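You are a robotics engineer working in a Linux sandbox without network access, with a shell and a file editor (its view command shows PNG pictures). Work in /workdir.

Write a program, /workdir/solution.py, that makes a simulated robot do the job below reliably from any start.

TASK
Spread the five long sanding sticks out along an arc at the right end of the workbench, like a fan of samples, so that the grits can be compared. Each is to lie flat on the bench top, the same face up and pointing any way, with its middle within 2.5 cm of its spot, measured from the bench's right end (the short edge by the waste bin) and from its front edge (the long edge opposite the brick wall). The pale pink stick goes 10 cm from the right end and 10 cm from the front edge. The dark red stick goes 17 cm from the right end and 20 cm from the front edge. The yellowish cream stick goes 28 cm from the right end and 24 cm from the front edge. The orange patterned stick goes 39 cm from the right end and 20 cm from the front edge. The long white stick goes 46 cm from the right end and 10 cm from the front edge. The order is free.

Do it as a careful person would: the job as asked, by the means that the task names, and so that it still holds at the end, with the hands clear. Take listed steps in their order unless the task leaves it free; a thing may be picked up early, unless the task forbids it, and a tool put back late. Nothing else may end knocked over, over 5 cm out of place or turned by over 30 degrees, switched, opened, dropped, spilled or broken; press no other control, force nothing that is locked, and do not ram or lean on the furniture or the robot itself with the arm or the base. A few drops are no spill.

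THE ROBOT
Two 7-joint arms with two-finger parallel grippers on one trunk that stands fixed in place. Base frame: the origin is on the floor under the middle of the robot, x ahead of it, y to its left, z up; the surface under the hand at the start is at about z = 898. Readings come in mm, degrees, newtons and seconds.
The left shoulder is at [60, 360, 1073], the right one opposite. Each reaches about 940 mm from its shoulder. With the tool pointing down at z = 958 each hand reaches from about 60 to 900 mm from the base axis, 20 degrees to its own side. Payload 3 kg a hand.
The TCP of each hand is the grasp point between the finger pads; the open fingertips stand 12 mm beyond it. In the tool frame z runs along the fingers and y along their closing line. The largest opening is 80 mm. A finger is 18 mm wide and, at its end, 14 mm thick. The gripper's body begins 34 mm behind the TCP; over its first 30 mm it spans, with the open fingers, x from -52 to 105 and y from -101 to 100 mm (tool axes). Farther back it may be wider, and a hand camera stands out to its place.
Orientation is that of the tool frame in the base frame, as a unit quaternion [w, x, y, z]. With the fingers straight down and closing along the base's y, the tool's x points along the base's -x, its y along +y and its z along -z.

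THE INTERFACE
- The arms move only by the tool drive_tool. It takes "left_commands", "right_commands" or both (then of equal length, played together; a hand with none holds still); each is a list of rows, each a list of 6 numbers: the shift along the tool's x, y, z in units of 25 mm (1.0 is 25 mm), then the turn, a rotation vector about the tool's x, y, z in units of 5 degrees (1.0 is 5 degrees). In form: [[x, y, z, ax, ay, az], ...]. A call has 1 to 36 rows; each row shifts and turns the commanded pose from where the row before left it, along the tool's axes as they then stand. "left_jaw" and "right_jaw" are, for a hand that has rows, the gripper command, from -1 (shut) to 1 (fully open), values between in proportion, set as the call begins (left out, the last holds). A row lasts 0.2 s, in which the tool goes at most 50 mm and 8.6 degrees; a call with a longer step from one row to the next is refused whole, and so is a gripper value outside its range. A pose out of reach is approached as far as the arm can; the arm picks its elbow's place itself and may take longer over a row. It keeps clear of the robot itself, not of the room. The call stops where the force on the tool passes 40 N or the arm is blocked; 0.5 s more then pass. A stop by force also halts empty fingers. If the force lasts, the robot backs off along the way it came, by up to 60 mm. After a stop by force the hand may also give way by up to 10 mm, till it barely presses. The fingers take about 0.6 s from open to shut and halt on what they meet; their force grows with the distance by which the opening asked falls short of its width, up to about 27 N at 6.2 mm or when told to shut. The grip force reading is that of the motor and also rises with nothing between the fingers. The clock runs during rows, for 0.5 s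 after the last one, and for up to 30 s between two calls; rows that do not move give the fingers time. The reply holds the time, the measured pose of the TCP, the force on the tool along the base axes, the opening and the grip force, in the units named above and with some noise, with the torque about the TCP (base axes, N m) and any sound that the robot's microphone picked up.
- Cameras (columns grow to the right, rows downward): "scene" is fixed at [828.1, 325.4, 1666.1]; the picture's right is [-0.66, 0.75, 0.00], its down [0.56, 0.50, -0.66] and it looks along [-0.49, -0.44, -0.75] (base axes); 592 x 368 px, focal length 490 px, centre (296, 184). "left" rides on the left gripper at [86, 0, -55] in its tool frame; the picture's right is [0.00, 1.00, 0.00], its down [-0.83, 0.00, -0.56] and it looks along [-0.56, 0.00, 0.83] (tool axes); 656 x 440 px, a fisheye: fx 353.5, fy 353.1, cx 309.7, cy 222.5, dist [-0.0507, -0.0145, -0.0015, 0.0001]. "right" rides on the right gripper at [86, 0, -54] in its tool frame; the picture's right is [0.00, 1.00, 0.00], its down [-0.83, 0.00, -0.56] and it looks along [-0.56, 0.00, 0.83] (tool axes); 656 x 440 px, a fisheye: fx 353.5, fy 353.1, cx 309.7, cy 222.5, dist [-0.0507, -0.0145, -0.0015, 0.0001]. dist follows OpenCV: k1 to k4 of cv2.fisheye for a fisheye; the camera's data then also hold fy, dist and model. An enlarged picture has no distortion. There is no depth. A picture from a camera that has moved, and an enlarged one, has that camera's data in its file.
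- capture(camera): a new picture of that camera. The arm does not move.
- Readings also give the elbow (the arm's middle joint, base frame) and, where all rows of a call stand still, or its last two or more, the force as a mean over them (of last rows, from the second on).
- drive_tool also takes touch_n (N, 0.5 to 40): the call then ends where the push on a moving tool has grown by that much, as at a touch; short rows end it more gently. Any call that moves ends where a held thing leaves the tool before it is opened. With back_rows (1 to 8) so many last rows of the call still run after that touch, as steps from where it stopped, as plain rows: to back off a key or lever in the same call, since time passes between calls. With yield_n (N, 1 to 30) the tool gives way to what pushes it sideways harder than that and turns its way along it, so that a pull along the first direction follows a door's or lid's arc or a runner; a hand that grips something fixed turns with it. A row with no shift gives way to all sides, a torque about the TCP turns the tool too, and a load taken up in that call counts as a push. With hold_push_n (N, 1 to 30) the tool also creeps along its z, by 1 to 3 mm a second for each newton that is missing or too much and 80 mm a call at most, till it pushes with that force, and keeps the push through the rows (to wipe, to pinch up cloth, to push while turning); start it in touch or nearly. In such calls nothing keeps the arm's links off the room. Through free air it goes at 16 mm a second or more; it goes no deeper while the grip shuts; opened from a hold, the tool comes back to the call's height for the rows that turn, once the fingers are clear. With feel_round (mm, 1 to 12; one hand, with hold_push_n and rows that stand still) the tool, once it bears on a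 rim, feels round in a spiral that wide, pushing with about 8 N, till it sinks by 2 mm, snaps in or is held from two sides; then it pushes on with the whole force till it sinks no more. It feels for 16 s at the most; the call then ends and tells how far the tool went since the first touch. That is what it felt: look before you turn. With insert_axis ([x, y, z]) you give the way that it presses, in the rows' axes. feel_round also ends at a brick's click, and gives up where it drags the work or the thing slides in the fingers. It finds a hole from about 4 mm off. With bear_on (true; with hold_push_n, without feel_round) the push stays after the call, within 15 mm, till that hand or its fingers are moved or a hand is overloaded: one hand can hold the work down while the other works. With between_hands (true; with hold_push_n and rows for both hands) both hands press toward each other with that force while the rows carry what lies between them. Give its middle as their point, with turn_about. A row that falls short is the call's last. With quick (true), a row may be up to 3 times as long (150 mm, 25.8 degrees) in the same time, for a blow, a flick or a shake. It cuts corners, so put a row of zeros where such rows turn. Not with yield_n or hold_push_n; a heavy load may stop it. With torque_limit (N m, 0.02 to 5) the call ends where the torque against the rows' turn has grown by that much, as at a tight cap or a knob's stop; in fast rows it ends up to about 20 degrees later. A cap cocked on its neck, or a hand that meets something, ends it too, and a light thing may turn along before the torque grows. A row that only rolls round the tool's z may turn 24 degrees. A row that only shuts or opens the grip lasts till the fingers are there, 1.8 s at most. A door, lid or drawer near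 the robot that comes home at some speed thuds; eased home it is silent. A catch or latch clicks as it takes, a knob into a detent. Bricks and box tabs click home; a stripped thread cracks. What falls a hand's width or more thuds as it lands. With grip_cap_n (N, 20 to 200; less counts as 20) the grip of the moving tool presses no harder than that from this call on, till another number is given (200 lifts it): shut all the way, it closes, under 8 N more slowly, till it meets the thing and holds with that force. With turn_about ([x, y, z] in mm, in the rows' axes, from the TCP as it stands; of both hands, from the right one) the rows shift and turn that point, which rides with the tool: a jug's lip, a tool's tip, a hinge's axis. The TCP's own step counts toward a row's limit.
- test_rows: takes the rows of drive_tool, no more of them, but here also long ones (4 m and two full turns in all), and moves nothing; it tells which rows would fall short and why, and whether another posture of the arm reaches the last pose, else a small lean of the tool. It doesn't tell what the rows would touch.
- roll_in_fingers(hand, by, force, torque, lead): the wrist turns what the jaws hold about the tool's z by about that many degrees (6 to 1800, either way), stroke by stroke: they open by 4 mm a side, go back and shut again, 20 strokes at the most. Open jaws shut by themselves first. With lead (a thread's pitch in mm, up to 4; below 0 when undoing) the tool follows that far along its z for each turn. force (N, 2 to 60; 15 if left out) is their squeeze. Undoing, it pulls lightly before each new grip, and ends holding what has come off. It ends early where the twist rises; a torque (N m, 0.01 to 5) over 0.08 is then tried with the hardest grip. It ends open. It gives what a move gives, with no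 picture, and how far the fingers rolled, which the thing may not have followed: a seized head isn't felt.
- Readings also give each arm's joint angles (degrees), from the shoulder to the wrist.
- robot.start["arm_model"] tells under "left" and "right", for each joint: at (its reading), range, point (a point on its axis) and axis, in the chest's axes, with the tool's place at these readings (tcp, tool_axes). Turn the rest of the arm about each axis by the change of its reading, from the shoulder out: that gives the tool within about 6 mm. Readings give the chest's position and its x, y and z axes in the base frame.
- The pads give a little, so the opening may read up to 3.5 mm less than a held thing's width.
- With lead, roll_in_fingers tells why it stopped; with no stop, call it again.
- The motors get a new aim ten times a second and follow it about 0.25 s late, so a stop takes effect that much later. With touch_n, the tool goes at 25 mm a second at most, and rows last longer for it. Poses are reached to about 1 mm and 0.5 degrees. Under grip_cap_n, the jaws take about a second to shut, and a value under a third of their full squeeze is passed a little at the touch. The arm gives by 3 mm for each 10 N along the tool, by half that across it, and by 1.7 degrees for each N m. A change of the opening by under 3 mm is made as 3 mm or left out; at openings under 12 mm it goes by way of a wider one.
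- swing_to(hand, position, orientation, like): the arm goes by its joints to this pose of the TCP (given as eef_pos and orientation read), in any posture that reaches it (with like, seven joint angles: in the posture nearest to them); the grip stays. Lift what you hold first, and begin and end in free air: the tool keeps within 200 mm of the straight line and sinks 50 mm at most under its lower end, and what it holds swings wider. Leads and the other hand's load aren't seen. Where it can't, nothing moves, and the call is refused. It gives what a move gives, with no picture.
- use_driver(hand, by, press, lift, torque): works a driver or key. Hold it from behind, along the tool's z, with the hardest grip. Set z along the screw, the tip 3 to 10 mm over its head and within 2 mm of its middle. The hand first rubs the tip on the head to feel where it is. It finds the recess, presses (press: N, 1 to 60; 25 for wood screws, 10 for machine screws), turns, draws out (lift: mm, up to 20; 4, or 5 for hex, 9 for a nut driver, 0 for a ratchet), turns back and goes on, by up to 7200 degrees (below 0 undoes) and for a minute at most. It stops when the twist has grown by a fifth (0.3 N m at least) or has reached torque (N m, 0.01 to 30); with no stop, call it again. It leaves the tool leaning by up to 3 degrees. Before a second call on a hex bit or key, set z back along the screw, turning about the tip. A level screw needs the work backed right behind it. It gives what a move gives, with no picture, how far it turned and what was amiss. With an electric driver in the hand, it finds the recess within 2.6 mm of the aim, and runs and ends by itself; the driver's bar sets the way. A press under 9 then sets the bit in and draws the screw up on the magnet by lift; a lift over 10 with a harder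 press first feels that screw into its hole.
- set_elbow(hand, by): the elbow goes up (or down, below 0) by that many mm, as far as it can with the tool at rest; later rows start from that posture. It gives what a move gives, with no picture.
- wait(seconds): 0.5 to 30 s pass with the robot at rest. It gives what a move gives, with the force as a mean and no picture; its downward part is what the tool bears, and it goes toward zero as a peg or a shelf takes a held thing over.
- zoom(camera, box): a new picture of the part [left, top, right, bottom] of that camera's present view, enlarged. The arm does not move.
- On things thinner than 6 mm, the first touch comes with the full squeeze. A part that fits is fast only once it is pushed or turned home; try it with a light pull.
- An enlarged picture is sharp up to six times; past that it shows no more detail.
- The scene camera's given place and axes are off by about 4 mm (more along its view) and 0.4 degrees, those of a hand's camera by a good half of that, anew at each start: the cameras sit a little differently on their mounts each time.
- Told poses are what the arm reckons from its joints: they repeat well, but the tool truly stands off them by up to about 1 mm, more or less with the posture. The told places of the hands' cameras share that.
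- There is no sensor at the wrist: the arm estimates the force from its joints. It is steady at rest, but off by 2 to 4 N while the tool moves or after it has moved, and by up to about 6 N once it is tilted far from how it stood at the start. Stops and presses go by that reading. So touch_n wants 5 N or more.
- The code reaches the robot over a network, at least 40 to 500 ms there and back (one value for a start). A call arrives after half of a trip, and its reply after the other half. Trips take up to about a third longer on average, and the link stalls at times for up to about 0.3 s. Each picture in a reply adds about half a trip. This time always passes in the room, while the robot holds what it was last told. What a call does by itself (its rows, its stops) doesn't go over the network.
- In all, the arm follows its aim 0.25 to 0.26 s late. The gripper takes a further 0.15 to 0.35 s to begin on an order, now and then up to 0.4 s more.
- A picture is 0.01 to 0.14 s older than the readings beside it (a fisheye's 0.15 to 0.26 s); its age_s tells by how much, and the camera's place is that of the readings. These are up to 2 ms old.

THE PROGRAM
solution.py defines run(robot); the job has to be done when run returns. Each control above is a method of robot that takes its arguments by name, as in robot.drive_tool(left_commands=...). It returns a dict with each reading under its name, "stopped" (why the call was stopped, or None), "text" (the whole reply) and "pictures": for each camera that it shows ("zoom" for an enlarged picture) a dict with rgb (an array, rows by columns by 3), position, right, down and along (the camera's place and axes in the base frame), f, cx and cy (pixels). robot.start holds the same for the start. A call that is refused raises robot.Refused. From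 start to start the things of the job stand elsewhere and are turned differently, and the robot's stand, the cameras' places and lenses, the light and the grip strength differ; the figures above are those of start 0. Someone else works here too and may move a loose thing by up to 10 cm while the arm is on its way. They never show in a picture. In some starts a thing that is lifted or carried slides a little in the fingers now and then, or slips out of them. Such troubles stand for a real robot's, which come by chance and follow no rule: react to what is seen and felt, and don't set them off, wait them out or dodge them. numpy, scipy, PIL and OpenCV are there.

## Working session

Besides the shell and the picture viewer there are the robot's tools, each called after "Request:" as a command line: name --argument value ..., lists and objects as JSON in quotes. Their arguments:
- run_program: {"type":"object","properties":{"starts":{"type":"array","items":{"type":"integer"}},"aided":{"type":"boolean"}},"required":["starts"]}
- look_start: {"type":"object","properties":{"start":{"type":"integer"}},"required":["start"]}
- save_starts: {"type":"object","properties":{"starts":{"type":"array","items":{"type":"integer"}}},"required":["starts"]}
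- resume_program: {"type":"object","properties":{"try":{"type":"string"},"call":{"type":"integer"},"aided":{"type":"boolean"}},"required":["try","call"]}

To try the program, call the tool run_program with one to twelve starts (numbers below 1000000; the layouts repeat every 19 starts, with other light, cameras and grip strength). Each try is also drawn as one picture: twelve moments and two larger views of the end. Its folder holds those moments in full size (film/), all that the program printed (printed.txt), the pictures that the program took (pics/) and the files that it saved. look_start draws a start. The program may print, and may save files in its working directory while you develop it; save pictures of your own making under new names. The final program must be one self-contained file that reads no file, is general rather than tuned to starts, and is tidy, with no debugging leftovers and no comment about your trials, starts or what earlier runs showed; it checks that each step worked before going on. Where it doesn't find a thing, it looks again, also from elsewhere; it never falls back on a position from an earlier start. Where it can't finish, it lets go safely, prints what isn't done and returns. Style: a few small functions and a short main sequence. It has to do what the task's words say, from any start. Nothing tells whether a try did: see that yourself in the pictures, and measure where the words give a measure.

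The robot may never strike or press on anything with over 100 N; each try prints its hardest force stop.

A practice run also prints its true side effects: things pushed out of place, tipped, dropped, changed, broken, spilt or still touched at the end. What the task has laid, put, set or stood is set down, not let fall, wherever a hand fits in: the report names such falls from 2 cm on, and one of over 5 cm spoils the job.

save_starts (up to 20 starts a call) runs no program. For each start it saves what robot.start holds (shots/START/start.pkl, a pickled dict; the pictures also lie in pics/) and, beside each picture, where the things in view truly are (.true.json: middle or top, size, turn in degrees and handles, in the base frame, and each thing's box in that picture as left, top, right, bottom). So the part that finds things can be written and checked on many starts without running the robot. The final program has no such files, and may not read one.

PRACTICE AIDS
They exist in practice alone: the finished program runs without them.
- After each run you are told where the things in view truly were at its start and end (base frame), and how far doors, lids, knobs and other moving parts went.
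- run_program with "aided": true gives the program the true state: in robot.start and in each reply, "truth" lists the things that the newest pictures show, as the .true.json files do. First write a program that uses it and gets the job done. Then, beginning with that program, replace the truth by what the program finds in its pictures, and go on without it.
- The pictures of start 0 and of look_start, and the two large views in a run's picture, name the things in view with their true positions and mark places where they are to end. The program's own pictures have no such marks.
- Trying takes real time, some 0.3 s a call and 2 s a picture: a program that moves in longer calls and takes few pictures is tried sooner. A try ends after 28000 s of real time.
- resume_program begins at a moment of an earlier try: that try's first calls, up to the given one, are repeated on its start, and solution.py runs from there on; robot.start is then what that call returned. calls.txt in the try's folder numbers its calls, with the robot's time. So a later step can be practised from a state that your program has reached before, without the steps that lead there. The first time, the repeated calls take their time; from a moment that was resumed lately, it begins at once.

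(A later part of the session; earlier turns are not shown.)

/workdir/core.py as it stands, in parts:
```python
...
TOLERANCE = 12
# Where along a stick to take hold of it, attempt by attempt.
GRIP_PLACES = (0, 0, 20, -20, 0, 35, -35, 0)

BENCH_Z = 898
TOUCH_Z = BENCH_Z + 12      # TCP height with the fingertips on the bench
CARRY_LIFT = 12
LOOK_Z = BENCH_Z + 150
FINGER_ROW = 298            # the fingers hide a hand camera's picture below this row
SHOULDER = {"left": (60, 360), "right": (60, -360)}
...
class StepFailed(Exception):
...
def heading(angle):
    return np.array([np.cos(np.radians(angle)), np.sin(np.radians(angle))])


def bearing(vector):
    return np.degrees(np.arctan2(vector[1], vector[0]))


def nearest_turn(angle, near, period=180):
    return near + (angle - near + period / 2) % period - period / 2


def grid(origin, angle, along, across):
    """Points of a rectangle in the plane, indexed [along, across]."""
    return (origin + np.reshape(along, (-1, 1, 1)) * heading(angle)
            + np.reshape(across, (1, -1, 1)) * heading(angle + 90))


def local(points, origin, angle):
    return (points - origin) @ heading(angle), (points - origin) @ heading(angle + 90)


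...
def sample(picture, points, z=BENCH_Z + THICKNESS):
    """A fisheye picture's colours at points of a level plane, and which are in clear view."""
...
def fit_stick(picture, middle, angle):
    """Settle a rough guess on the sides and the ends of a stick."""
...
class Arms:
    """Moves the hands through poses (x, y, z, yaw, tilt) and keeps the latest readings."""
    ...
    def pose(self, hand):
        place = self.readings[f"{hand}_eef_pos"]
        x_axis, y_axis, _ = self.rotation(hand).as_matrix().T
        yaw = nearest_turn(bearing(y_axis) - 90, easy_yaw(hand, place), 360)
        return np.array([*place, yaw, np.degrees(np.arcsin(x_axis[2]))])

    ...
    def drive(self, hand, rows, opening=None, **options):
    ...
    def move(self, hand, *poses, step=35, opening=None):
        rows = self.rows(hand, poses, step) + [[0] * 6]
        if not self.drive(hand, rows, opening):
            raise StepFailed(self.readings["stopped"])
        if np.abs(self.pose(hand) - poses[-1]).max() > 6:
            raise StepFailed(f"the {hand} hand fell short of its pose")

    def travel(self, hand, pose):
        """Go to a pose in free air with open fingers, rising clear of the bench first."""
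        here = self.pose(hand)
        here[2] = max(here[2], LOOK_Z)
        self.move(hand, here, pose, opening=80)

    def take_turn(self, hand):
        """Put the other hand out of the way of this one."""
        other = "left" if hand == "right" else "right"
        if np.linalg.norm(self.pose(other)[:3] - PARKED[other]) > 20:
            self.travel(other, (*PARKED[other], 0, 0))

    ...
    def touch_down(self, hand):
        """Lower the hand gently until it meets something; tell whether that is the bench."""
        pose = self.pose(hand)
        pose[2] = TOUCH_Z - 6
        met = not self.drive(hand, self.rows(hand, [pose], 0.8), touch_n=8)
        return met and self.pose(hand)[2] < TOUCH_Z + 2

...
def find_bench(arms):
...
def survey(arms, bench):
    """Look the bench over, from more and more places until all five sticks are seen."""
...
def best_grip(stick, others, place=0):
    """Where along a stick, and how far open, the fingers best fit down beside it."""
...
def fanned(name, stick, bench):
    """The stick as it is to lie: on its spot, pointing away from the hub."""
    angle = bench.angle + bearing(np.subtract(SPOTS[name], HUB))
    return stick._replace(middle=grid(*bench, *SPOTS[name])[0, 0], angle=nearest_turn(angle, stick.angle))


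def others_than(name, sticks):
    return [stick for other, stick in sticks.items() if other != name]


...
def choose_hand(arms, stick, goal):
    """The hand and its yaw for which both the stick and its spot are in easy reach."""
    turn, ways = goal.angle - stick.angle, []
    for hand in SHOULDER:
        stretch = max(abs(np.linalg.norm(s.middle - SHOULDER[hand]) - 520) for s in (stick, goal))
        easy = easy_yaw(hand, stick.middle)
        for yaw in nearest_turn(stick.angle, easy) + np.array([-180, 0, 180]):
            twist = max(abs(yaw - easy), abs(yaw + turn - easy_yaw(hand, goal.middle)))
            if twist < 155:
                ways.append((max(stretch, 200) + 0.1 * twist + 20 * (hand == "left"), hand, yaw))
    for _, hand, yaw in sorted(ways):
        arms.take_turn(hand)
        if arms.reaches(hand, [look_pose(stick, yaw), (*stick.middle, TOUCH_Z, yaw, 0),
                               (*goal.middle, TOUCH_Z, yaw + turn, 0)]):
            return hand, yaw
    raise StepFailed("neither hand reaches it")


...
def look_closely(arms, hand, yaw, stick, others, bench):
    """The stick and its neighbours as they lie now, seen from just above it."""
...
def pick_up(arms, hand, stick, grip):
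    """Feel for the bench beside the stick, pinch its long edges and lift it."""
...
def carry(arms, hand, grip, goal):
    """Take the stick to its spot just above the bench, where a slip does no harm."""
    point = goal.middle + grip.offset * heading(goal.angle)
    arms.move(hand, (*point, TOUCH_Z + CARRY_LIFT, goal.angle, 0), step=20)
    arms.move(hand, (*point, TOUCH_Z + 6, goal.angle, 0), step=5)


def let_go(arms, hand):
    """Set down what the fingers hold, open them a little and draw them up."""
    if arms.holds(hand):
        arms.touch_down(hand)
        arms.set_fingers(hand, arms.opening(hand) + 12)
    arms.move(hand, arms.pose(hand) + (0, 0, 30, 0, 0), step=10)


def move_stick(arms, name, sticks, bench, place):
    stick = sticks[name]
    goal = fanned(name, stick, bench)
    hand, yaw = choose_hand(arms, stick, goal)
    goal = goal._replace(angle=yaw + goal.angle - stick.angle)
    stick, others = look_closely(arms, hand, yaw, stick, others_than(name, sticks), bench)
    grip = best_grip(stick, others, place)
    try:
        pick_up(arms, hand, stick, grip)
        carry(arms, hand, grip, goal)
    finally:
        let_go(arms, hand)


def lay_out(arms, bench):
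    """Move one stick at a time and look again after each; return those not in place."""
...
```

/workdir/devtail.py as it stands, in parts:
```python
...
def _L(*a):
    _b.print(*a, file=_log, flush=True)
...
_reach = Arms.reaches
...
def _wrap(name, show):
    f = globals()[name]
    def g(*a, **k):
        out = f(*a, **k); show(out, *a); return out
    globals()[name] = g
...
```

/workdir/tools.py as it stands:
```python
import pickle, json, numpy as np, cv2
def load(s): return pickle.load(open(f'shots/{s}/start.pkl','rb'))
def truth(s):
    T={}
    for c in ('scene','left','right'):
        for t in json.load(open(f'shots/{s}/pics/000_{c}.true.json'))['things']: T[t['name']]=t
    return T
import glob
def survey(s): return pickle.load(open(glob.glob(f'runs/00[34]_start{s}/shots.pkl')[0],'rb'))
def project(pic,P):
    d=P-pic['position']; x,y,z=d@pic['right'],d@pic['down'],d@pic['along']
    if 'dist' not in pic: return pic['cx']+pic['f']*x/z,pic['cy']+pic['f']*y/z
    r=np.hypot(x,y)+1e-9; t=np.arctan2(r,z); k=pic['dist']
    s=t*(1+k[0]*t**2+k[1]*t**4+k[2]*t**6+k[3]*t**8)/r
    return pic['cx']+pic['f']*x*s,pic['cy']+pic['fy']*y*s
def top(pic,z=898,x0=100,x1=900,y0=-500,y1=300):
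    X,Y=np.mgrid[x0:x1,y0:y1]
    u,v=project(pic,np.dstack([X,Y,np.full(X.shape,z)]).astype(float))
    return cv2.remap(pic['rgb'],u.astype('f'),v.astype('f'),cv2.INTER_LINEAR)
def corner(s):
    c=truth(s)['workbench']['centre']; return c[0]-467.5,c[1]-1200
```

```bash
cd /workdir && python margins.py 'runs/007*' | grep -v FAILED | cut -c1-200; cat > slips.py <<'EOF'
import sys,re,glob,numpy as np
for f in sorted(sum([glob.glob(a+'/log.txt') for a in sys.argv[1:]],[])):
    L=open(f).read().split('\n'); last=None
    for i,l in enumerate(L):
        if l.startswith('survey'): last=l
        if l.startswith('== FAILED'):
            n=l.split()[2]
            nxt=next((x for x in L[i:] if x.startswith('survey')),'')
            g=lambda s:(re.search(n+r'\((.*?)\)',s) or [0,'-'])[1]
            st=[x for x in L[max(i-3,0):i] if x.startswith('    t')]
            print(f.split('/')[1][4:],n,l.split(n,1)[1][:24],'|',g(last),'-> hand',' '.join(st[-2].split()[2:6]) if len(st)>1 else '','->',g(nxt))
EOF
python slips.py 'runs/007*'
```

```text
007_start115 id margin 17.6 worst cost 3.8 short 0 touch -0.6..-0.2 order pi wh wh pa pa cr re re  rrrrrrrr grips [] views 30
007_start116 id margin 20.7 worst cost 1.1 short 0 touch -0.3..0.1 order pi wh pa cr re  rrrrr grips [] views 19
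007_start119 id margin 20.7 worst cost 1.5 short 0 touch -1.4..0.3 order pi wh pa cr re  rrlrr grips [] views 19
        UNREACHED right [[761.0, 1.0, 1048.0, 90.0, 0.0], [761.0, 21.0, 910.0, 90.0, 0.0], [515.0, 91.0, 910.0, 36.0, 0.0]] right hand would fall short: row 13 (row 13: the arm is stretched; short by 
007_start120 id margin 18.1 worst cost 1.2 short 0 touch -0.4..0.0 order pi wh pa cr re  rrrrr grips [] views 19
007_start121 id margin 20.6 worst cost 1.1 short 0 touch -0.3..0.2 order pi wh wh pa cr re  rrrlrr grips [] views 22
007_start122 id margin 18.8 worst cost 2.3 short 0 touch -0.6..-0.2 order pi wh wh wh pa cr cr re  rrrrrrrr grips [(20, 8.0)] views 28
007_start123 id margin 19.6 worst cost 1.4 short 0 touch -0.1..0.2 order pi wh pa cr re  rrrrr grips [] views 19
007_start124 id margin 12.9 worst cost 10.6 short 0 touch -1.2..-0.7 order pi wh pa cr re  rrrrr grips [] views 19
007_start127 id margin 20.7 worst cost 4.5 short 0 touch -0.3..0.3 order pi wh pa cr re  rrlrr grips [] views 19
007_start129 id margin 15.0 worst cost 1.4 short 0 touch -0.6..0.2 order pi wh pa cr re  rrlrr grips [] views 19
007_start131 id margin 19.6 worst cost 4.1 short 0 touch -0.9..-0.2 order pi wh wh pa cr re re pa  rrrrrrrr grips [] views 30
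007_start132 id margin 19.2 worst cost 1.9 short 0 touch -0.2..0.2 order pi pi wh pa cr re  rrrlrr grips [] views 22
pink [164.06  20.11   0.35   0.11] [1.06 0.23 0.03 0.03] [162.    19.5    0.29   0.06] [166.    21.     0.4    0.15]
white [179.58  20.     0.04   0.08] [1.21 0.27 0.04 0.05] [177.    19.5   -0.03   0.  ] [182.    21.     0.12   0.17]
red [177.61  19.01   0.48   0.18] [1.45 0.54 0.02 0.03] [174.    18.     0.44   0.13] [180.    20.     0.54   0.22]
patterned [176.71  22.16   0.23   0.29] [1.34 0.43 0.04 0.04] [174.    21.5    0.05   0.23] [180.    23.     0.3    0.37]
cream [164.29  19.12   0.09   0.2 ] [1.2  0.37 0.02 0.03] [162.    18.     0.05   0.16] [167.    20.     0.14   0.25]
start115 white  stopped in row 11 (righ | 640.8 18.2 a90.0 L179 W20.0 c0.07 0.12 -> hand 463.1 142.1 922.9 80.0 -> 510.8 110.5 a82.8 L180 W20.0 c0.05 0.11
start115 patterned  stopped in row 10 (righ | 711.5 18.0 a90.0 L178 W23.0 c0.23 0.30 -> hand 551.1 96.6 921.2 55.5 -> 580.3 85.2 a61.2 L176 W22.0 c0.24 0.32
start115 red  stopped in row 6 (right | 729.9 -168.0 a89.8 L178 W19.0 c0.47 0.19 -> hand 631.6 -135.6 922.1 109.3 -> 665.5 -145.9 a102.0 L178 W19.0 c0.47 0.19
start121 white  it is not in the finger | 640.5 33.5 a90.0 L182 W21.0 c0.06 0.13 -> hand 639.9 30.9 922.0 90.0 -> 579.5 3.5 a88.2 L182 W20.5 c0.07 0.14
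start122 white  it is not in the finger | 587.5 22.5 a90.0 L177 W20.0 c0.10 0.15 -> hand 592.5 22.3 921.4 89.8 -> 492.7 -4.5 a85.8 L177 W20.0 c0.11 0.17
start122 white  stopped in row 11 (righ | 492.7 -4.5 a85.8 L177 W20.0 c0.11 0.17 -> hand 368.3 145.5 920.4 77.7 -> 400.5 103.6 a79.0 L177 W20.0 c0.07 0.10
start122 cream  stopped in row 6 (right | 601.3 -155.5 a90.4 L162 W19.0 c0.12 0.25 -> hand 536.8 -73.8 921.8 130.5 -> 568.6 -113.6 a109.2 L162 W18.5 c0.12 0.25
start131 white  stopped in row 4 (right | 638.4 14.3 a90.2 L181 W20.0 c0.07 0.09 -> hand 642.3 16.4 921.2 90.0 -> 641.8 14.0 a90.4 L180 W20.5 c0.07 0.09
start131 patterned  stopped in row 13 (righ | 691.2 15.2 a90.4 L178 W22.0 c0.24 0.28 -> hand 468.7 131.7 922.5 37.2 -> 497.1 115.4 a44.2 L178 W22.0 c0.21 0.24
start131 red  stopped in row 4 (right | 710.9 -184.8 a91.0 L179 W20.0 c0.48 0.17 -> hand 646.0 -155.5 922.1 104.5 -> 676.7 -170.2 a98.2 L179 W19.0 c0.48 0.17
start131 patterned  stopped in row 4 (right | 495.1 117.4 a44.2 L178 W22.0 c0.21 0.24 -> hand 464.0 134.5 921.5 36.2 -> 466.3 131.5 a35.6 L178 W22.0 c0.20 0.23
start132 pink  it is not in the finger | 416.2 -52.5 a89.6 L164 W20.5 c0.34 0.07 -> hand 416.2 -52.0 922.0 89.5 -> 466.3 24.0 a92.0 L164 W20.5 c0.34 0.07
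```

View /workdir/runs/007_start131/film.png

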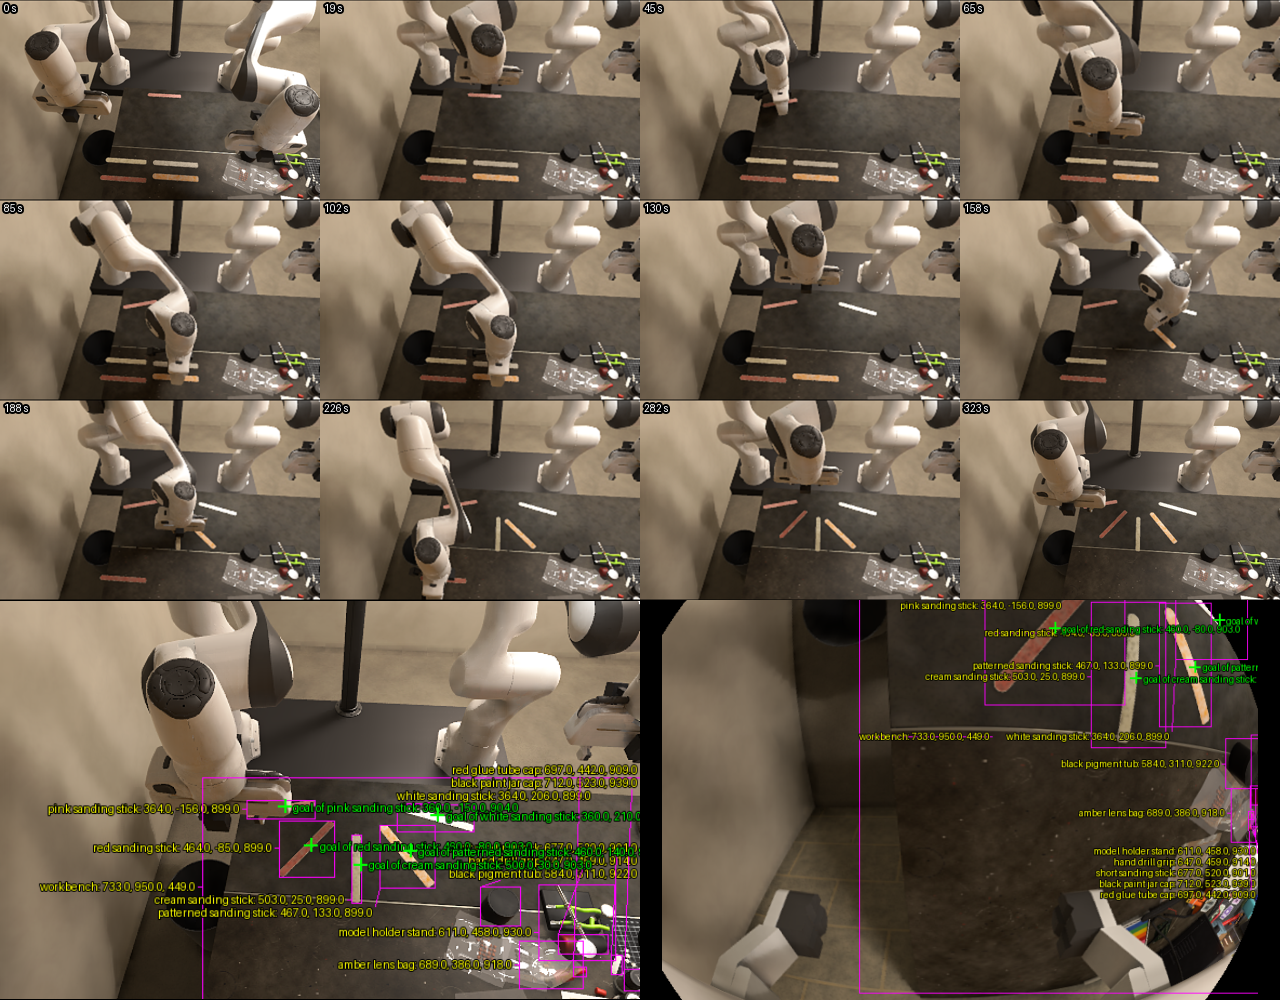

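```bash
cd /workdir && python - <<'EOF'
from tools import *
print(truth(0)['patterned sanding stick'])
import json
print(json.load(open(sorted(glob.glob('runs/007_start131/pics/*right.json'))[3])))
EOF
cat > faces.py <<'EOF'
import sys,re,glob,json,cv2,numpy as np, core as S
def pics(run):
    out=[]
    for f in sorted(glob.glob(run+'/pics/*.json')):
        if '/000_' in f or 'true' in f: continue
        j=json.load(open(f)); p={k:(np.array(v) if isinstance(v,list) else v) for k,v in j.items()}
        p['rgb']=cv2.imread(f[:-4]+'png')[...,::-1]; out.append(p)
    return out
if __name__=='__main__':
    rows=[]
    for run in sorted(sum([glob.glob(a) for a in sys.argv[1:]],[])):
        P=pics(run); L=open(run+'/log.txt').read().split('\n')
        n=sum(l.startswith('  seen') for l in L); P=P[-n:]; k=-1; cur=None; per={}; sv=None
        for l in L:
            if l.startswith('survey'): sv=l
            if l.startswith('  seen'):
                k+=1
                if cur:
                    x,y,a=map(float,re.search(cur+r'\((\S+) (\S+) a(\S+)',sv).groups())
                    st=S.fit_stick(P[k],np.array([x,y]),a)
                    im=S.sample(P[k],S.grid(st.middle,st.angle,np.arange(-95,95,.5),np.arange(-14,14,.5)))[0].transpose(1,0,2)
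                    m=im[14:-14,40:-40].mean((0,1)); im=np.clip((im-m)*2.5+m*170/m.max(),0,255)
                    per.setdefault(cur,[]).append(im); cur=None
            if l.startswith('== move'): cur=l.split()[2]
        for nme,v in per.items():
            if len(v)>1:
                r=np.hstack((v+[v[0]*0]*3)[:3]).astype('uint8').copy(); cv2.putText(r,run[-3:]+nme,(0,10),0,.4,(0,255,0)); rows.append(r)
    cv2.imwrite('faces.png',np.vstack(rows)[...,::-1])
EOF
python faces.py 'runs/007*' runs/006_start12
```

```text
{'name': 'patterned sanding stick', 'centre': [660.0, -88.0, 899.0], 'size': [176.0, 21.0, 3.0], 'yaw': -90.0, 'tilt': 0, 'foot_top_z': [897.0, 900.0], 'box': [454, 273, 567, 299]}
{'position': [476.6, -150.5, 1273.2], 'right': [-0.0003, 1.0, 0.0034], 'down': [0.9991, 0.0002, 0.0404], 'along': [0.0404, 0.0035, -0.9991], 'f': 353.5, 'cx': 309.7, 'cy': 222.5, 'fy': 353.1, 'dist': [-0.0507, -0.0145, -0.0015, 0.0001], 'model': 'fisheye', 'age_s': 0.22}
```

View /workdir/faces.png

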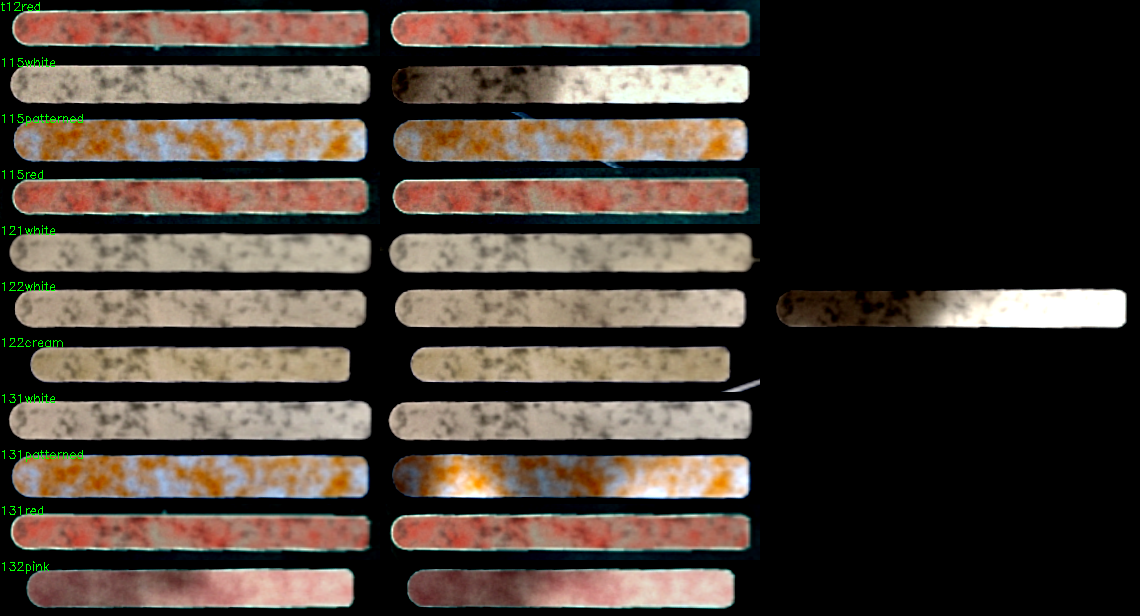

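```bash
cd /workdir && cat > exp1.py <<'EOF'

def run(robot):
    arms = Arms(robot)
    for hand in ("right", "left"):
        arms.take_turn(hand)
        sh = np.array(SHOULDER[hand], float)
        for az in (0, 25) if hand == "right" else (-25,):
            for z, tilt in ((910, 0), (940, 0), (1000, 0), (1048, 0)):
                lo, hi = 700, 960
                while hi - lo > 4:
                    r = (lo + hi) / 2
                    yaw = 90 if hand == "right" else -90
                    ok = _reach(arms, hand, [(*(sh + r * heading(az)), z, yaw, tilt)])
                    lo, hi = (r, hi) if ok else (lo, r)
                print(hand, az, z, round(lo))
    bench = find_bench(arms)
    sticks = survey(arms, bench)
    for name, shift, push in (("white", (0, 70), 5), ("cream", (-60, 0), 5), ("pink", (-40, -40), 3)):
        s = sticks[name]
        yaw = nearest_turn(s.angle + 90, 0)
        arms.travel("right", (*s.middle, LOOK_Z - 50, yaw, 0))
        arms.move("right", (*s.middle, TOUCH_Z + 10, yaw, 0), step=15, opening=0)
        arms.touch_down("right")
        p = arms.pose("right")
        ok = arms.drive("right", arms.rows("right", [p + (*shift, 0, 0, 0)], 8) + [[0] * 6], hold_push_n=push)
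        print(name, ok, p.round(1), arms.pose("right").round(1), arms.readings["right_force"], arms.readings["stopped"])
        arms.move("right", arms.pose("right") + (0, 0, 30, 0, 0), step=10)
        after = survey(arms, bench)
        print("  moved", (after[name].middle - s.middle).round(1), round(after[name].angle - s.angle, 1))
        sticks = after
EOF
cat core.py devtail.py exp1.py > solution.py
```

```text
(no output)
```

Request:
run_program --starts '[5]' --aided true

```text
start 5: the program ran to its end; ended at 83 s after 123 calls; force stops 0; side effects: none; picture: runs/008_start5/film.png
truly, at the start (base frame, mm): pink sanding stick middle [490.0, -50.0, 899.0], turned -90.0 degrees; workbench middle [783.0, 900.0, 449.0], turned -90.0 degrees; red sanding stick middle [754.0, -182.0, 899.0], turned -90.0 degrees; cream sanding stick middle [690.0, -169.0, 899.0], turned -90.0 degrees; patterned sanding stick middle [760.0, 21.0, 899.0], turned -90.0 degrees; white sanding stick middle [673.0, 13.0, 899.0], turned -90.0 degrees; black pigment tub middle [634.0, 261.0, 922.0], turned -90.0 degrees; copper parts bag middle [713.0, 215.0, 904.0]; model holder stand middle [661.0, 408.0, 930.0], turned -90.0 degrees; grey parts bag middle [731.0, 294.0, 904.0]; amber lens bag middle [739.0, 336.0, 918.0]; hand drill grip middle [697.0, 409.0, 914.0], turned -86.0 degrees; red glue tube middle [754.0, 366.0, 909.0], turned -73.0 degrees; red glue tube cap middle [747.0, 392.0, 909.0], turned -73.0 degrees; short sanding stick middle [727.0, 470.0, 901.0], turned -33.0 degrees; black paint jar cap middle [762.0, 473.0, 939.0], turned -165.0 degrees
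truly, at the end (base frame, mm): pink sanding stick middle [466.0, -73.0, 899.0], turned -89.0 degrees; workbench middle [783.0, 900.0, 449.0], turned -90.0 degrees; red sanding stick middle [754.0, -182.0, 899.0], turned -90.0 degrees; cream sanding stick middle [634.0, -169.0, 899.0], turned -89.0 degrees; patterned sanding stick middle [760.0, 21.0, 899.0], turned -90.0 degrees; white sanding stick middle [673.0, 75.0, 899.0], turned -90.0 degrees; model holder stand middle [661.0, 408.0, 930.0], turned -90.0 degrees; parts tray middle [450.0, 700.0, 907.0], turned -90.0 degrees; black pigment tub middle [634.0, 261.0, 922.0], turned -90.0 degrees; hand drill grip middle [697.0, 409.0, 914.0], turned -86.0 degrees; computer mouse middle [711.0, 563.0, 918.0], turned -78.0 degrees; short sanding stick middle [727.0, 470.0, 901.0], turned -33.0 degrees; copper parts bag middle [713.0, 215.0, 904.0]; black paint jar cap middle [762.0, 473.0, 939.0], turned -165.0 degrees; red glue tube cap middle [747.0, 392.0, 909.0], turned -73.0 degrees; strip of black tape middle [649.0, 689.0, 900.0], turned -90.0 degrees
right 0 910 808
right 0 940 806
right 0 1000 798
right 0 1048 787
right 25 910 808
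right 25 940 806
right 25 1000 798
right 25 1048 785
left -25 910 808
left -25 940 806
left -25 1000 798
left -25 1048 787
white True [ 6.744e+02  1.230e+01  9.125e+02 -1.000e-01 -1.000e-01] [ 6.746e+02  8.250e+01  9.123e+02 -1.000e-01 -1.000e-01] [1.6, -4.5, 8.0] None
  moved [ 1.  61.2] 0.0
cream True [ 6.933e+02 -1.697e+02  9.126e+02 -1.000e-01 -2.000e-01] [ 6.340e+02 -1.699e+02  9.122e+02 -1.000e-01 -5.000e-01] [2.0, -3.1, 5.4] None
  moved [-54.6   0.5] 0.7
pink True [ 4.901e+02 -4.940e+01  9.136e+02  1.000e-01  1.000e-01] [ 4.499e+02 -8.910e+01  9.135e+02  1.000e-01  1.000e-01] [-0.4, -1.4, 0.8] None
  moved [-23.9 -24.5] 0.6
```

```bash
cd /workdir && cp core.py core_v2.py && python - <<'EOF'
s=open('core.py').read()
def rep(a,b):
    global s
    assert s.count(a)==1,(s.count(a),a)
    s=s.replace(a,b)
rep('''# Where along a stick to take hold of it, attempt by attempt.
GRIP_PLACES = (0, 0, 20, -20, 0, 35, -35, 0)
''','''# Where along a stick to pinch it, attempt by attempt; None slides it elsewhere instead.
GRIP_PLACES = (0, 0, 20, -20, None, 0, 35, None, 0, -35)
''')
rep('''    """The hand and its yaw for which both the stick and its spot are in easy reach."""''',
'''    """The hand and its yaw for which both the stick and its spot are in easy reach, if any."""''')
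rep('''    raise StepFailed("neither hand reaches it")
''','''    return None, None
''')
rep('''def move_stick(arms, name, sticks, bench, place):
    stick = sticks[name]
    goal = fanned(name, stick, bench)
    hand, yaw = choose_hand(arms, stick, goal)
    goal = goal._replace(angle=yaw + goal.angle - stick.angle)
    stick, others = look_closely(arms, hand, yaw, stick, others_than(name, sticks), bench)
''','''def slide(arms, stick, goal):
    """Draw a stick some way toward its spot under the shut fingertips, leaning out for reach."""
    hand = min(SHOULDER, key=lambda hand: np.linalg.norm(stick.middle - SHOULDER[hand]))
    yaw = nearest_turn(stick.angle + 90, bearing(stick.middle - SHOULDER[hand]))
    way = goal.middle - stick.middle
    way *= 80 / max(np.linalg.norm(way), 80)
    arms.take_turn(hand)
    arms.travel(hand, (*stick.middle, TOUCH_Z + 60, yaw, LEAN))
    try:
        arms.move(hand, (*stick.middle, TOUCH_Z + 14, yaw, LEAN), step=10, opening=0)
        arms.touch_down(hand)
        if not arms.drive(hand, arms.rows(hand, [arms.pose(hand) + (*way, 0, 0, 0)], 8), hold_push_n=6):
            raise StepFailed(arms.readings["stopped"])
    finally:
        let_go(arms, hand)


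def move_stick(arms, name, sticks, bench, place):
    stick, others = sticks[name], others_than(name, sticks)
    goal = fanned(name, stick, bench)
    hand, yaw = choose_hand(arms, stick, goal)
    if hand is None or place is None or best_grip(stick, others).margin < 2.5:
        slide(arms, stick, goal)
        return
    goal = goal._replace(angle=yaw + goal.angle - stick.angle)
    stick, others = look_closely(arms, hand, yaw, stick, others, bench)
''')
rep('''CARRY_LIFT = 12
''','''CARRY_LIFT = 12
LEAN = -15
''')
open('core.py','w').write(s)
d=open('devtail.py').read()
d+="_wrap('slide', lambda o, *a: _L('  SLID'))\n"
open('devtail.py','w').write(d)
EOF
cat > exp2.py <<'EOF'

_run = run
def put(arms, bench, name, front, end, angle):
    sticks = survey(arms, bench)
    stick, others = sticks[name], others_than(name, sticks)
    goal = stick._replace(middle=grid(*bench, front, end)[0, 0], angle=nearest_turn(angle, stick.angle))
    hand, yaw = choose_hand(arms, stick, goal)
    goal = goal._replace(angle=yaw + goal.angle - stick.angle)
    stick, others = look_closely(arms, hand, yaw, stick, others, bench)
    grip = best_grip(stick, others, PLACE[0])
    try:
        pick_up(arms, hand, stick, grip); carry(arms, hand, grip, goal)
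    finally:
        let_go(arms, hand)
PLACE = [0]
def push(arms, bench, name, shift):
    s = survey(arms, bench)[name]
    slide(arms, s, s._replace(middle=s.middle + np.array(shift, float)))
def at(arms, bench, name):
    return np.array(local(survey(arms, bench)[name].middle, *bench))
def run(robot):
    arms = Arms(robot)
    bench = find_bench(arms)
    pink = [t for t in robot.start["truth"] if t["name"].startswith("pink")][0]["centre"]
    case = {490: "far", 493: "side", 327: "cross", 446: "stack", 392: "edge"}[round(pink[0])]
    print(case)
    if case == "far":
        push(arms, bench, "patterned", (60, 0)); push(arms, bench, "patterned", (35, 0))
        push(arms, bench, "red", (70, 0)); push(arms, bench, "red", (35, 0))
    if case == "side":
        push(arms, bench, "white", (at(arms, bench, "patterned") - at(arms, bench, "white") - (20, 0)))
        push(arms, bench, "cream", (at(arms, bench, "red") - at(arms, bench, "cream") - (14, 0)))
    if case == "cross":
        put(arms, bench, "cream", 240, 280, 0)
        put(arms, bench, "red", 270, 225, 110)
        put(arms, bench, "white", 100, 460, 75)
        put(arms, bench, "patterned", 140, 425, 40)
    if case == "stack":
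        put(arms, bench, "cream", 260, 200, 90)
        put(arms, bench, "red", 268, 180, 97)
    if case == "edge":
        put(arms, bench, "pink", 12, 200, 88)
        put(arms, bench, "cream", 300, 20, 93)
        put(arms, bench, "white", 255, 420, 90)
    _L("######## scrambled")
    print({n: (np.round(local(s.middle, *bench)).tolist(), round(s.angle)) for n, s in survey(arms, bench).items()})
    print(lay_out(arms, bench))
EOF
cat core.py devtail.py exp2.py > solution.py
```

```text
(no output)
```

Request:
run_program --starts '[119,116,123,124,8]' --aided true

```text
start 119: the program ran to its end; ended at 376 s after 180 calls; force stops 0; side effects: none; picture: runs/009_start119/film.png
truly, at the start (base frame, mm): pink sanding stick middle [490.0, -50.0, 899.0], turned -90.0 degrees; workbench middle [782.0, 900.0, 449.0], turned -90.0 degrees; red sanding stick middle [754.0, -182.0, 899.0], turned -90.0 degrees; cream sanding stick middle [690.0, -169.0, 899.0], turned -90.0 degrees; patterned sanding stick middle [760.0, 21.0, 899.0], turned -90.0 degrees; white sanding stick middle [673.0, 13.0, 899.0], turned -90.0 degrees; black pigment tub middle [634.0, 261.0, 922.0], turned -90.0 degrees; copper parts bag middle [712.0, 215.0, 904.0]; model holder stand middle [660.0, 408.0, 930.0], turned -90.0 degrees; grey parts bag middle [731.0, 295.0, 904.0]; amber lens bag middle [739.0, 336.0, 918.0]; hand drill grip middle [697.0, 409.0, 914.0], turned -86.0 degrees; red glue tube middle [754.0, 366.0, 909.0], turned -73.0 degrees; red glue tube cap middle [747.0, 392.0, 909.0], turned -73.0 degrees; short sanding stick middle [727.0, 470.0, 901.0], turned -33.0 degrees; red bottle tip middle [780.0, 423.0, 903.0], turned -109.0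 degrees
truly, at the end (base frame, mm): pink sanding stick middle [417.0, -200.0, 899.0], turned -74.0 degrees; workbench middle [782.0, 900.0, 449.0], turned -90.0 degrees; red sanding stick middle [516.0, -127.0, 899.0], turned -36.0 degrees; cream sanding stick middle [554.0, -17.0, 899.0], turned -180.0 degrees; patterned sanding stick middle [515.0, 92.0, 899.0], turned -144.0 degrees; white sanding stick middle [416.0, 161.0, 899.0], turned -106.0 degrees; model holder stand middle [660.0, 408.0, 930.0], turned -90.0 degrees; black pigment tub middle [634.0, 261.0, 922.0], turned -90.0 degrees; hand drill grip middle [697.0, 409.0, 914.0], turned -86.0 degrees; computer mouse middle [711.0, 563.0, 918.0], turned -78.0 degrees; short sanding stick middle [727.0, 470.0, 901.0], turned -33.0 degrees; black paint jar cap middle [762.0, 473.0, 939.0], turned -165.0 degrees; red glue tube cap middle [747.0, 392.0, 909.0], turned -73.0 degrees; amber lens bag middle [739.0, 336.0, 918.0]; black paint jar middle [762.0, 473.0, 922.0], turned -165.0 degrees
far
On the way to a view: the left hand fell short of its pose
On the way to a view: the left hand fell short of its pose
{'pink': ([175.0, 249.0], 90), 'white': ([359.0, 311.0], 90), 'red': ([464.0, 117.0], 90), 'patterned': ([512.0, 317.0], 89), 'cream': ([375.0, 129.0], 90)}
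The patterned stick: the left hand fell short of its pose
The cream stick: the fingers did not come down on the bench
[]

start 116: the program crashed; ended at 54 s after 24 calls; force stops 1, the hardest at 40 N; side effects: none; picture: runs/009_start116/film.png
truly, at the start (base frame, mm): pink sanding stick middle [493.0, -123.0, 899.0], turned -90.0 degrees; workbench middle [732.0, 900.0, 449.0], turned -90.0 degrees; red sanding stick middle [710.0, -234.0, 899.0], turned -90.0 degrees; cream sanding stick middle [656.0, -218.0, 899.0], turned -90.0 degrees; patterned sanding stick middle [728.0, -50.0, 899.0], turned -90.0 degrees; white sanding stick middle [640.0, -44.0, 899.0], turned -90.0 degrees; black pigment tub middle [584.0, 261.0, 922.0], turned -90.0 degrees; copper parts bag middle [662.0, 215.0, 904.0]; grey parts bag middle [681.0, 295.0, 904.0]; amber lens bag middle [689.0, 336.0, 918.0]; red glue tube middle [704.0, 366.0, 909.0], turned -73.0 degrees; large parts bag middle [812.0, 229.0, 903.0]; model holder stand middle [610.0, 408.0, 930.0], turned -90.0 degrees; hand drill grip middle [647.0, 409.0, 914.0], turned -86.0 degrees; red glue tube cap middle [697.0, 392.0, 909.0], turned -73.0 degrees; red bottle tip middle [730.0, 423.0, 903.0], turned -109.0 degrees
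truly, at the end (base frame, mm): pink sanding stick middle [493.0, -123.0, 899.0], turned -90.0 degrees; workbench middle [732.0, 900.0, 449.0], turned -90.0 degrees; red sanding stick middle [710.0, -234.0, 899.0], turned -90.0 degrees; cream sanding stick middle [656.0, -218.0, 899.0], turned -90.0 degrees; patterned sanding stick middle [728.0, -50.0, 899.0], turned -90.0 degrees; white sanding stick middle [649.0, -45.0, 899.0], turned -90.0 degrees; copper parts bag middle [662.0, 215.0, 904.0]; large parts bag middle [812.0, 229.0, 903.0]; model holder stand middle [610.0, 408.0, 930.0], turned -90.0 degrees; black pigment tub middle [584.0, 261.0, 922.0], turned -90.0 degrees; scale rule middle [910.0, 205.0, 906.0], turned -76.0 degrees; grey parts bag middle [681.0, 295.0, 904.0]; hand drill grip middle [647.0, 409.0, 914.0], turned -86.0 degrees; parts tray middle [400.0, 700.0, 907.0], turned -90.0 degrees; colour chart case middle [1003.0, 161.0, 903.0], turned -65.0 degrees; window insert middle [659.0, 497.0, 901.0], turned -7.0 degrees
side
Traceback (most recent call last):
  File "solution.py", line 591, in run
    push(arms, bench, "white", (at(arms, bench, "patterned") - at(arms, bench, "white") - (20, 0)))
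    ~~~~^^^^^^^^^^^^^^^^^^^^^^^^^^^^^^^^^^^^^^^^^^^^^^^^^^^^^^^^^^^^^^^^^^^^^^^^^^^^^^^^^^^^^^^^^^^
  File "solution.py", line 578, in push
    slide(arms, s, s._replace(middle=s.middle + np.array(shift, float)))
    ~~~~~^^^^^^^^^^^^^^^^^^^^^^^^^^^^^^^^^^^^^^^^^^^^^^^^^^^^^^^^^^^^^^^
  File "solution.py", line 546, in g
    out = f(*a, **k); show(out, *a); return out
  File "solution.py", line 474, in slide
    raise StepFailed(arms.readings["stopped"])
<run_path>.StepFailed: stopped in row 9 (right hand): the force on the tool passed its limit at 40 N (the readings are from after the stop); the commanded pose is now the measured one

start 123: the program crashed; ended at 40 s after 18 calls; force stops 0; side effects: none; picture: runs/009_start123/film.png
truly, at the start (base frame, mm): pink sanding stick middle [327.0, -79.0, 899.0], turned -90.0 degrees; workbench middle [732.0, 900.0, 449.0], turned -90.0 degrees; red sanding stick middle [710.0, -224.0, 899.0], turned -90.0 degrees; cream sanding stick middle [640.0, -224.0, 899.0], turned -90.0 degrees; patterned sanding stick middle [710.0, -34.0, 899.0], turned -90.0 degrees; white sanding stick middle [625.0, -47.0, 899.0], turned -90.0 degrees; black pigment tub middle [584.0, 261.0, 922.0], turned -90.0 degrees; copper parts bag middle [662.0, 215.0, 904.0]; grey parts bag middle [681.0, 295.0, 904.0]; amber lens bag middle [689.0, 336.0, 918.0]; model holder stand middle [610.0, 408.0, 930.0], turned -90.0 degrees; red glue tube middle [704.0, 366.0, 909.0], turned -73.0 degrees; hand drill grip middle [647.0, 409.0, 914.0], turned -86.0 degrees; large parts bag middle [812.0, 229.0, 903.0]; red glue tube cap middle [697.0, 392.0, 909.0], turned -73.0 degrees; red bottle tip middle [730.0, 423.0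, 903.0], turned -109.0 degrees
truly, at the end (base frame, mm): pink sanding stick middle [327.0, -79.0, 899.0], turned -90.0 degrees; workbench middle [732.0, 900.0, 449.0], turned -90.0 degrees; red sanding stick middle [710.0, -224.0, 899.0], turned -90.0 degrees; cream sanding stick middle [682.0, -203.0, 899.0], turned -92.0 degrees; patterned sanding stick middle [710.0, -34.0, 899.0], turned -90.0 degrees; white sanding stick middle [625.0, -47.0, 899.0], turned -90.0 degrees; model holder stand middle [610.0, 408.0, 930.0], turned -90.0 degrees; hand drill grip middle [647.0, 409.0, 914.0], turned -86.0 degrees; black pigment tub middle [584.0, 261.0, 922.0], turned -90.0 degrees; parts tray middle [400.0, 700.0, 907.0], turned -90.0 degrees; computer mouse middle [661.0, 563.0, 918.0], turned -78.0 degrees; window insert middle [669.0, 493.0, 901.0], turned -63.0 degrees; short sanding stick middle [677.0, 470.0, 901.0], turned -33.0 degrees; black paint jar cap middle [712.0, 473.0, 939.0], turned -165.0 degrees; window insert middle [676.0, 502.0, 901.0], turned -86.0 degrees; window insert middle [685.0, 512.0, 901.0], turned -40.0 degrees
cross
Traceback (most recent call last):
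  File "solution.py", line 594, in run
    put(arms, bench, "cream", 240, 280, 0)
    ~~~^^^^^^^^^^^^^^^^^^^^^^^^^^^^^^^^^^^
  File "solution.py", line 572, in put
    pick_up(arms, hand, stick, grip); carry(arms, hand, grip, goal)
    ~~~~~~~^^^^^^^^^^^^^^^^^^^^^^^^^
  File "solution.py", line 546, in g
    out = f(*a, **k); show(out, *a); return out
  File "solution.py", line 440, in pick_up
    raise StepFailed("the fingers did not come down on the bench")
<run_path>.StepFailed: the fingers did not come down on the bench

start 124: the program ran to its end; ended at 431 s after 214 calls; force stops 0; side effects: none; picture: runs/009_start124/film.png
truly, at the start (base frame, mm): pink sanding stick middle [446.0, -154.0, 899.0], turned -90.0 degrees; workbench middle [733.0, 850.0, 449.0], turned -90.0 degrees; red sanding stick middle [703.0, -277.0, 899.0], turned -90.0 degrees; cream sanding stick middle [640.0, -287.0, 899.0], turned -90.0 degrees; patterned sanding stick middle [710.0, -97.0, 899.0], turned -90.0 degrees; white sanding stick middle [627.0, -77.0, 899.0], turned -90.0 degrees; black pigment tub middle [584.0, 211.0, 922.0], turned -90.0 degrees; copper parts bag middle [663.0, 165.0, 904.0]
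truly, at the end (base frame, mm): pink sanding stick middle [361.0, -251.0, 899.0], turned -75.0 degrees; workbench middle [733.0, 850.0, 449.0], turned -90.0 degrees; red sanding stick middle [468.0, -188.0, 902.0], turned -36.0 degrees; cream sanding stick middle [452.0, -176.0, 899.0], turned -36.0 degrees; patterned sanding stick middle [464.0, 40.0, 899.0], turned -144.0 degrees; white sanding stick middle [363.0, 111.0, 899.0], turned -106.0 degrees; model holder stand middle [611.0, 358.0, 930.0], turned -90.0 degrees; parts tray middle [400.0, 650.0, 907.0], turned -90.0 degrees; copper parts bag middle [663.0, 165.0, 904.0]; hand drill grip middle [647.0, 359.0, 914.0], turned -86.0 degrees; computer mouse middle [661.0, 513.0, 918.0], turned -78.0 degrees; strip of black tape middle [599.0, 639.0, 900.0], turned -90.0 degrees; black paint jar cap middle [712.0, 423.0, 939.0], turned -165.0 degrees; short sanding stick middle [677.0, 420.0, 901.0], turned -33.0 degrees; black pigment tub middle [584.0, 211.0, 922.0], turned -90.0 degrees; large parts bag middle [812.0, 179.0, 903.0]
truly, parts that move: nipper handle turns from 0 (shut) to 16 (open) degrees: -0 at the start, -0 to -0 on the way, -0 at the end
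stack
{'pink': ([182.0, 197.0], 90), 'white': ([363.0, 274.0], 90), 'red': ([266.0, 190.0], 101), 'patterned': ([445.0, 254.0], 90), 'cream': ([256.0, 201.0], 87)}
The red stick: it is not in the fingers
['cream']

start 8: the program ran to its end; ended at 316 s after 155 calls; force stops 0; side effects: none; picture: runs/009_start8/film.png
truly, at the start (base frame, mm): pink sanding stick middle [392.0, -21.0, 899.0], turned -90.0 degrees; workbench middle [682.0, 950.0, 449.0], turned -90.0 degrees; red sanding stick middle [668.0, -158.0, 899.0], turned -90.0 degrees; cream sanding stick middle [603.0, -153.0, 899.0], turned -90.0 degrees; patterned sanding stick middle [660.0, 26.0, 899.0], turned -90.0 degrees; white sanding stick middle [590.0, 26.0, 899.0], turned -90.0 degrees; black pigment tub middle [534.0, 311.0, 922.0], turned -90.0 degrees; copper parts bag middle [612.0, 265.0, 904.0]; grey parts bag middle [631.0, 345.0, 904.0]; amber lens bag middle [639.0, 386.0, 918.0]; large parts bag middle [762.0, 279.0, 903.0]; red glue tube middle [654.0, 416.0, 909.0], turned -73.0 degrees; model holder stand middle [560.0, 458.0, 930.0], turned -90.0 degrees; hand drill grip middle [597.0, 459.0, 914.0], turned -86.0 degrees; red glue tube cap middle [647.0, 442.0, 909.0], turned -73.0 degrees; red bottle tip middle [680.0, 473.0, 903.0], turned -109.0 degrees
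truly, at the end (base frame, mm): pink sanding stick middle [315.0, -149.0, 899.0], turned -75.0 degrees; workbench middle [682.0, 950.0, 449.0], turned -90.0 degrees; red sanding stick middle [415.0, -77.0, 899.0], turned -36.0 degrees; cream sanding stick middle [455.0, 32.0, 899.0], turned 1.0 degrees; patterned sanding stick middle [414.0, 143.0, 899.0], turned -144.0 degrees; white sanding stick middle [315.0, 211.0, 899.0], turned -106.0 degrees; model holder stand middle [560.0, 458.0, 930.0], turned -90.0 degrees; black pigment tub middle [534.0, 311.0, 922.0], turned -90.0 degrees; hand drill grip middle [597.0, 459.0, 914.0], turned -86.0 degrees; black paint jar cap middle [662.0, 523.0, 939.0], turned -165.0 degrees; window insert middle [609.0, 547.0, 901.0], turned -7.0 degrees; amber lens bag middle [639.0, 386.0, 918.0]; short sanding stick middle [627.0, 520.0, 901.0], turned -33.0 degrees; red glue tube cap middle [647.0, 442.0, 909.0], turned -73.0 degrees; window insert middle [619.0, 543.0, 901.0], turned -63.0 degrees; window insert middle [626.0, 552.0, 901.0], turned -86.0 degrees
edge
{'pink': ([12.0, 199.0], 88), 'white': ([251.0, 416.0], 90), 'red': ([452.0, 90.0], 90), 'patterned': ([444.0, 271.0], 90), 'cream': ([301.0, 22.0], 93)}
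[]
```

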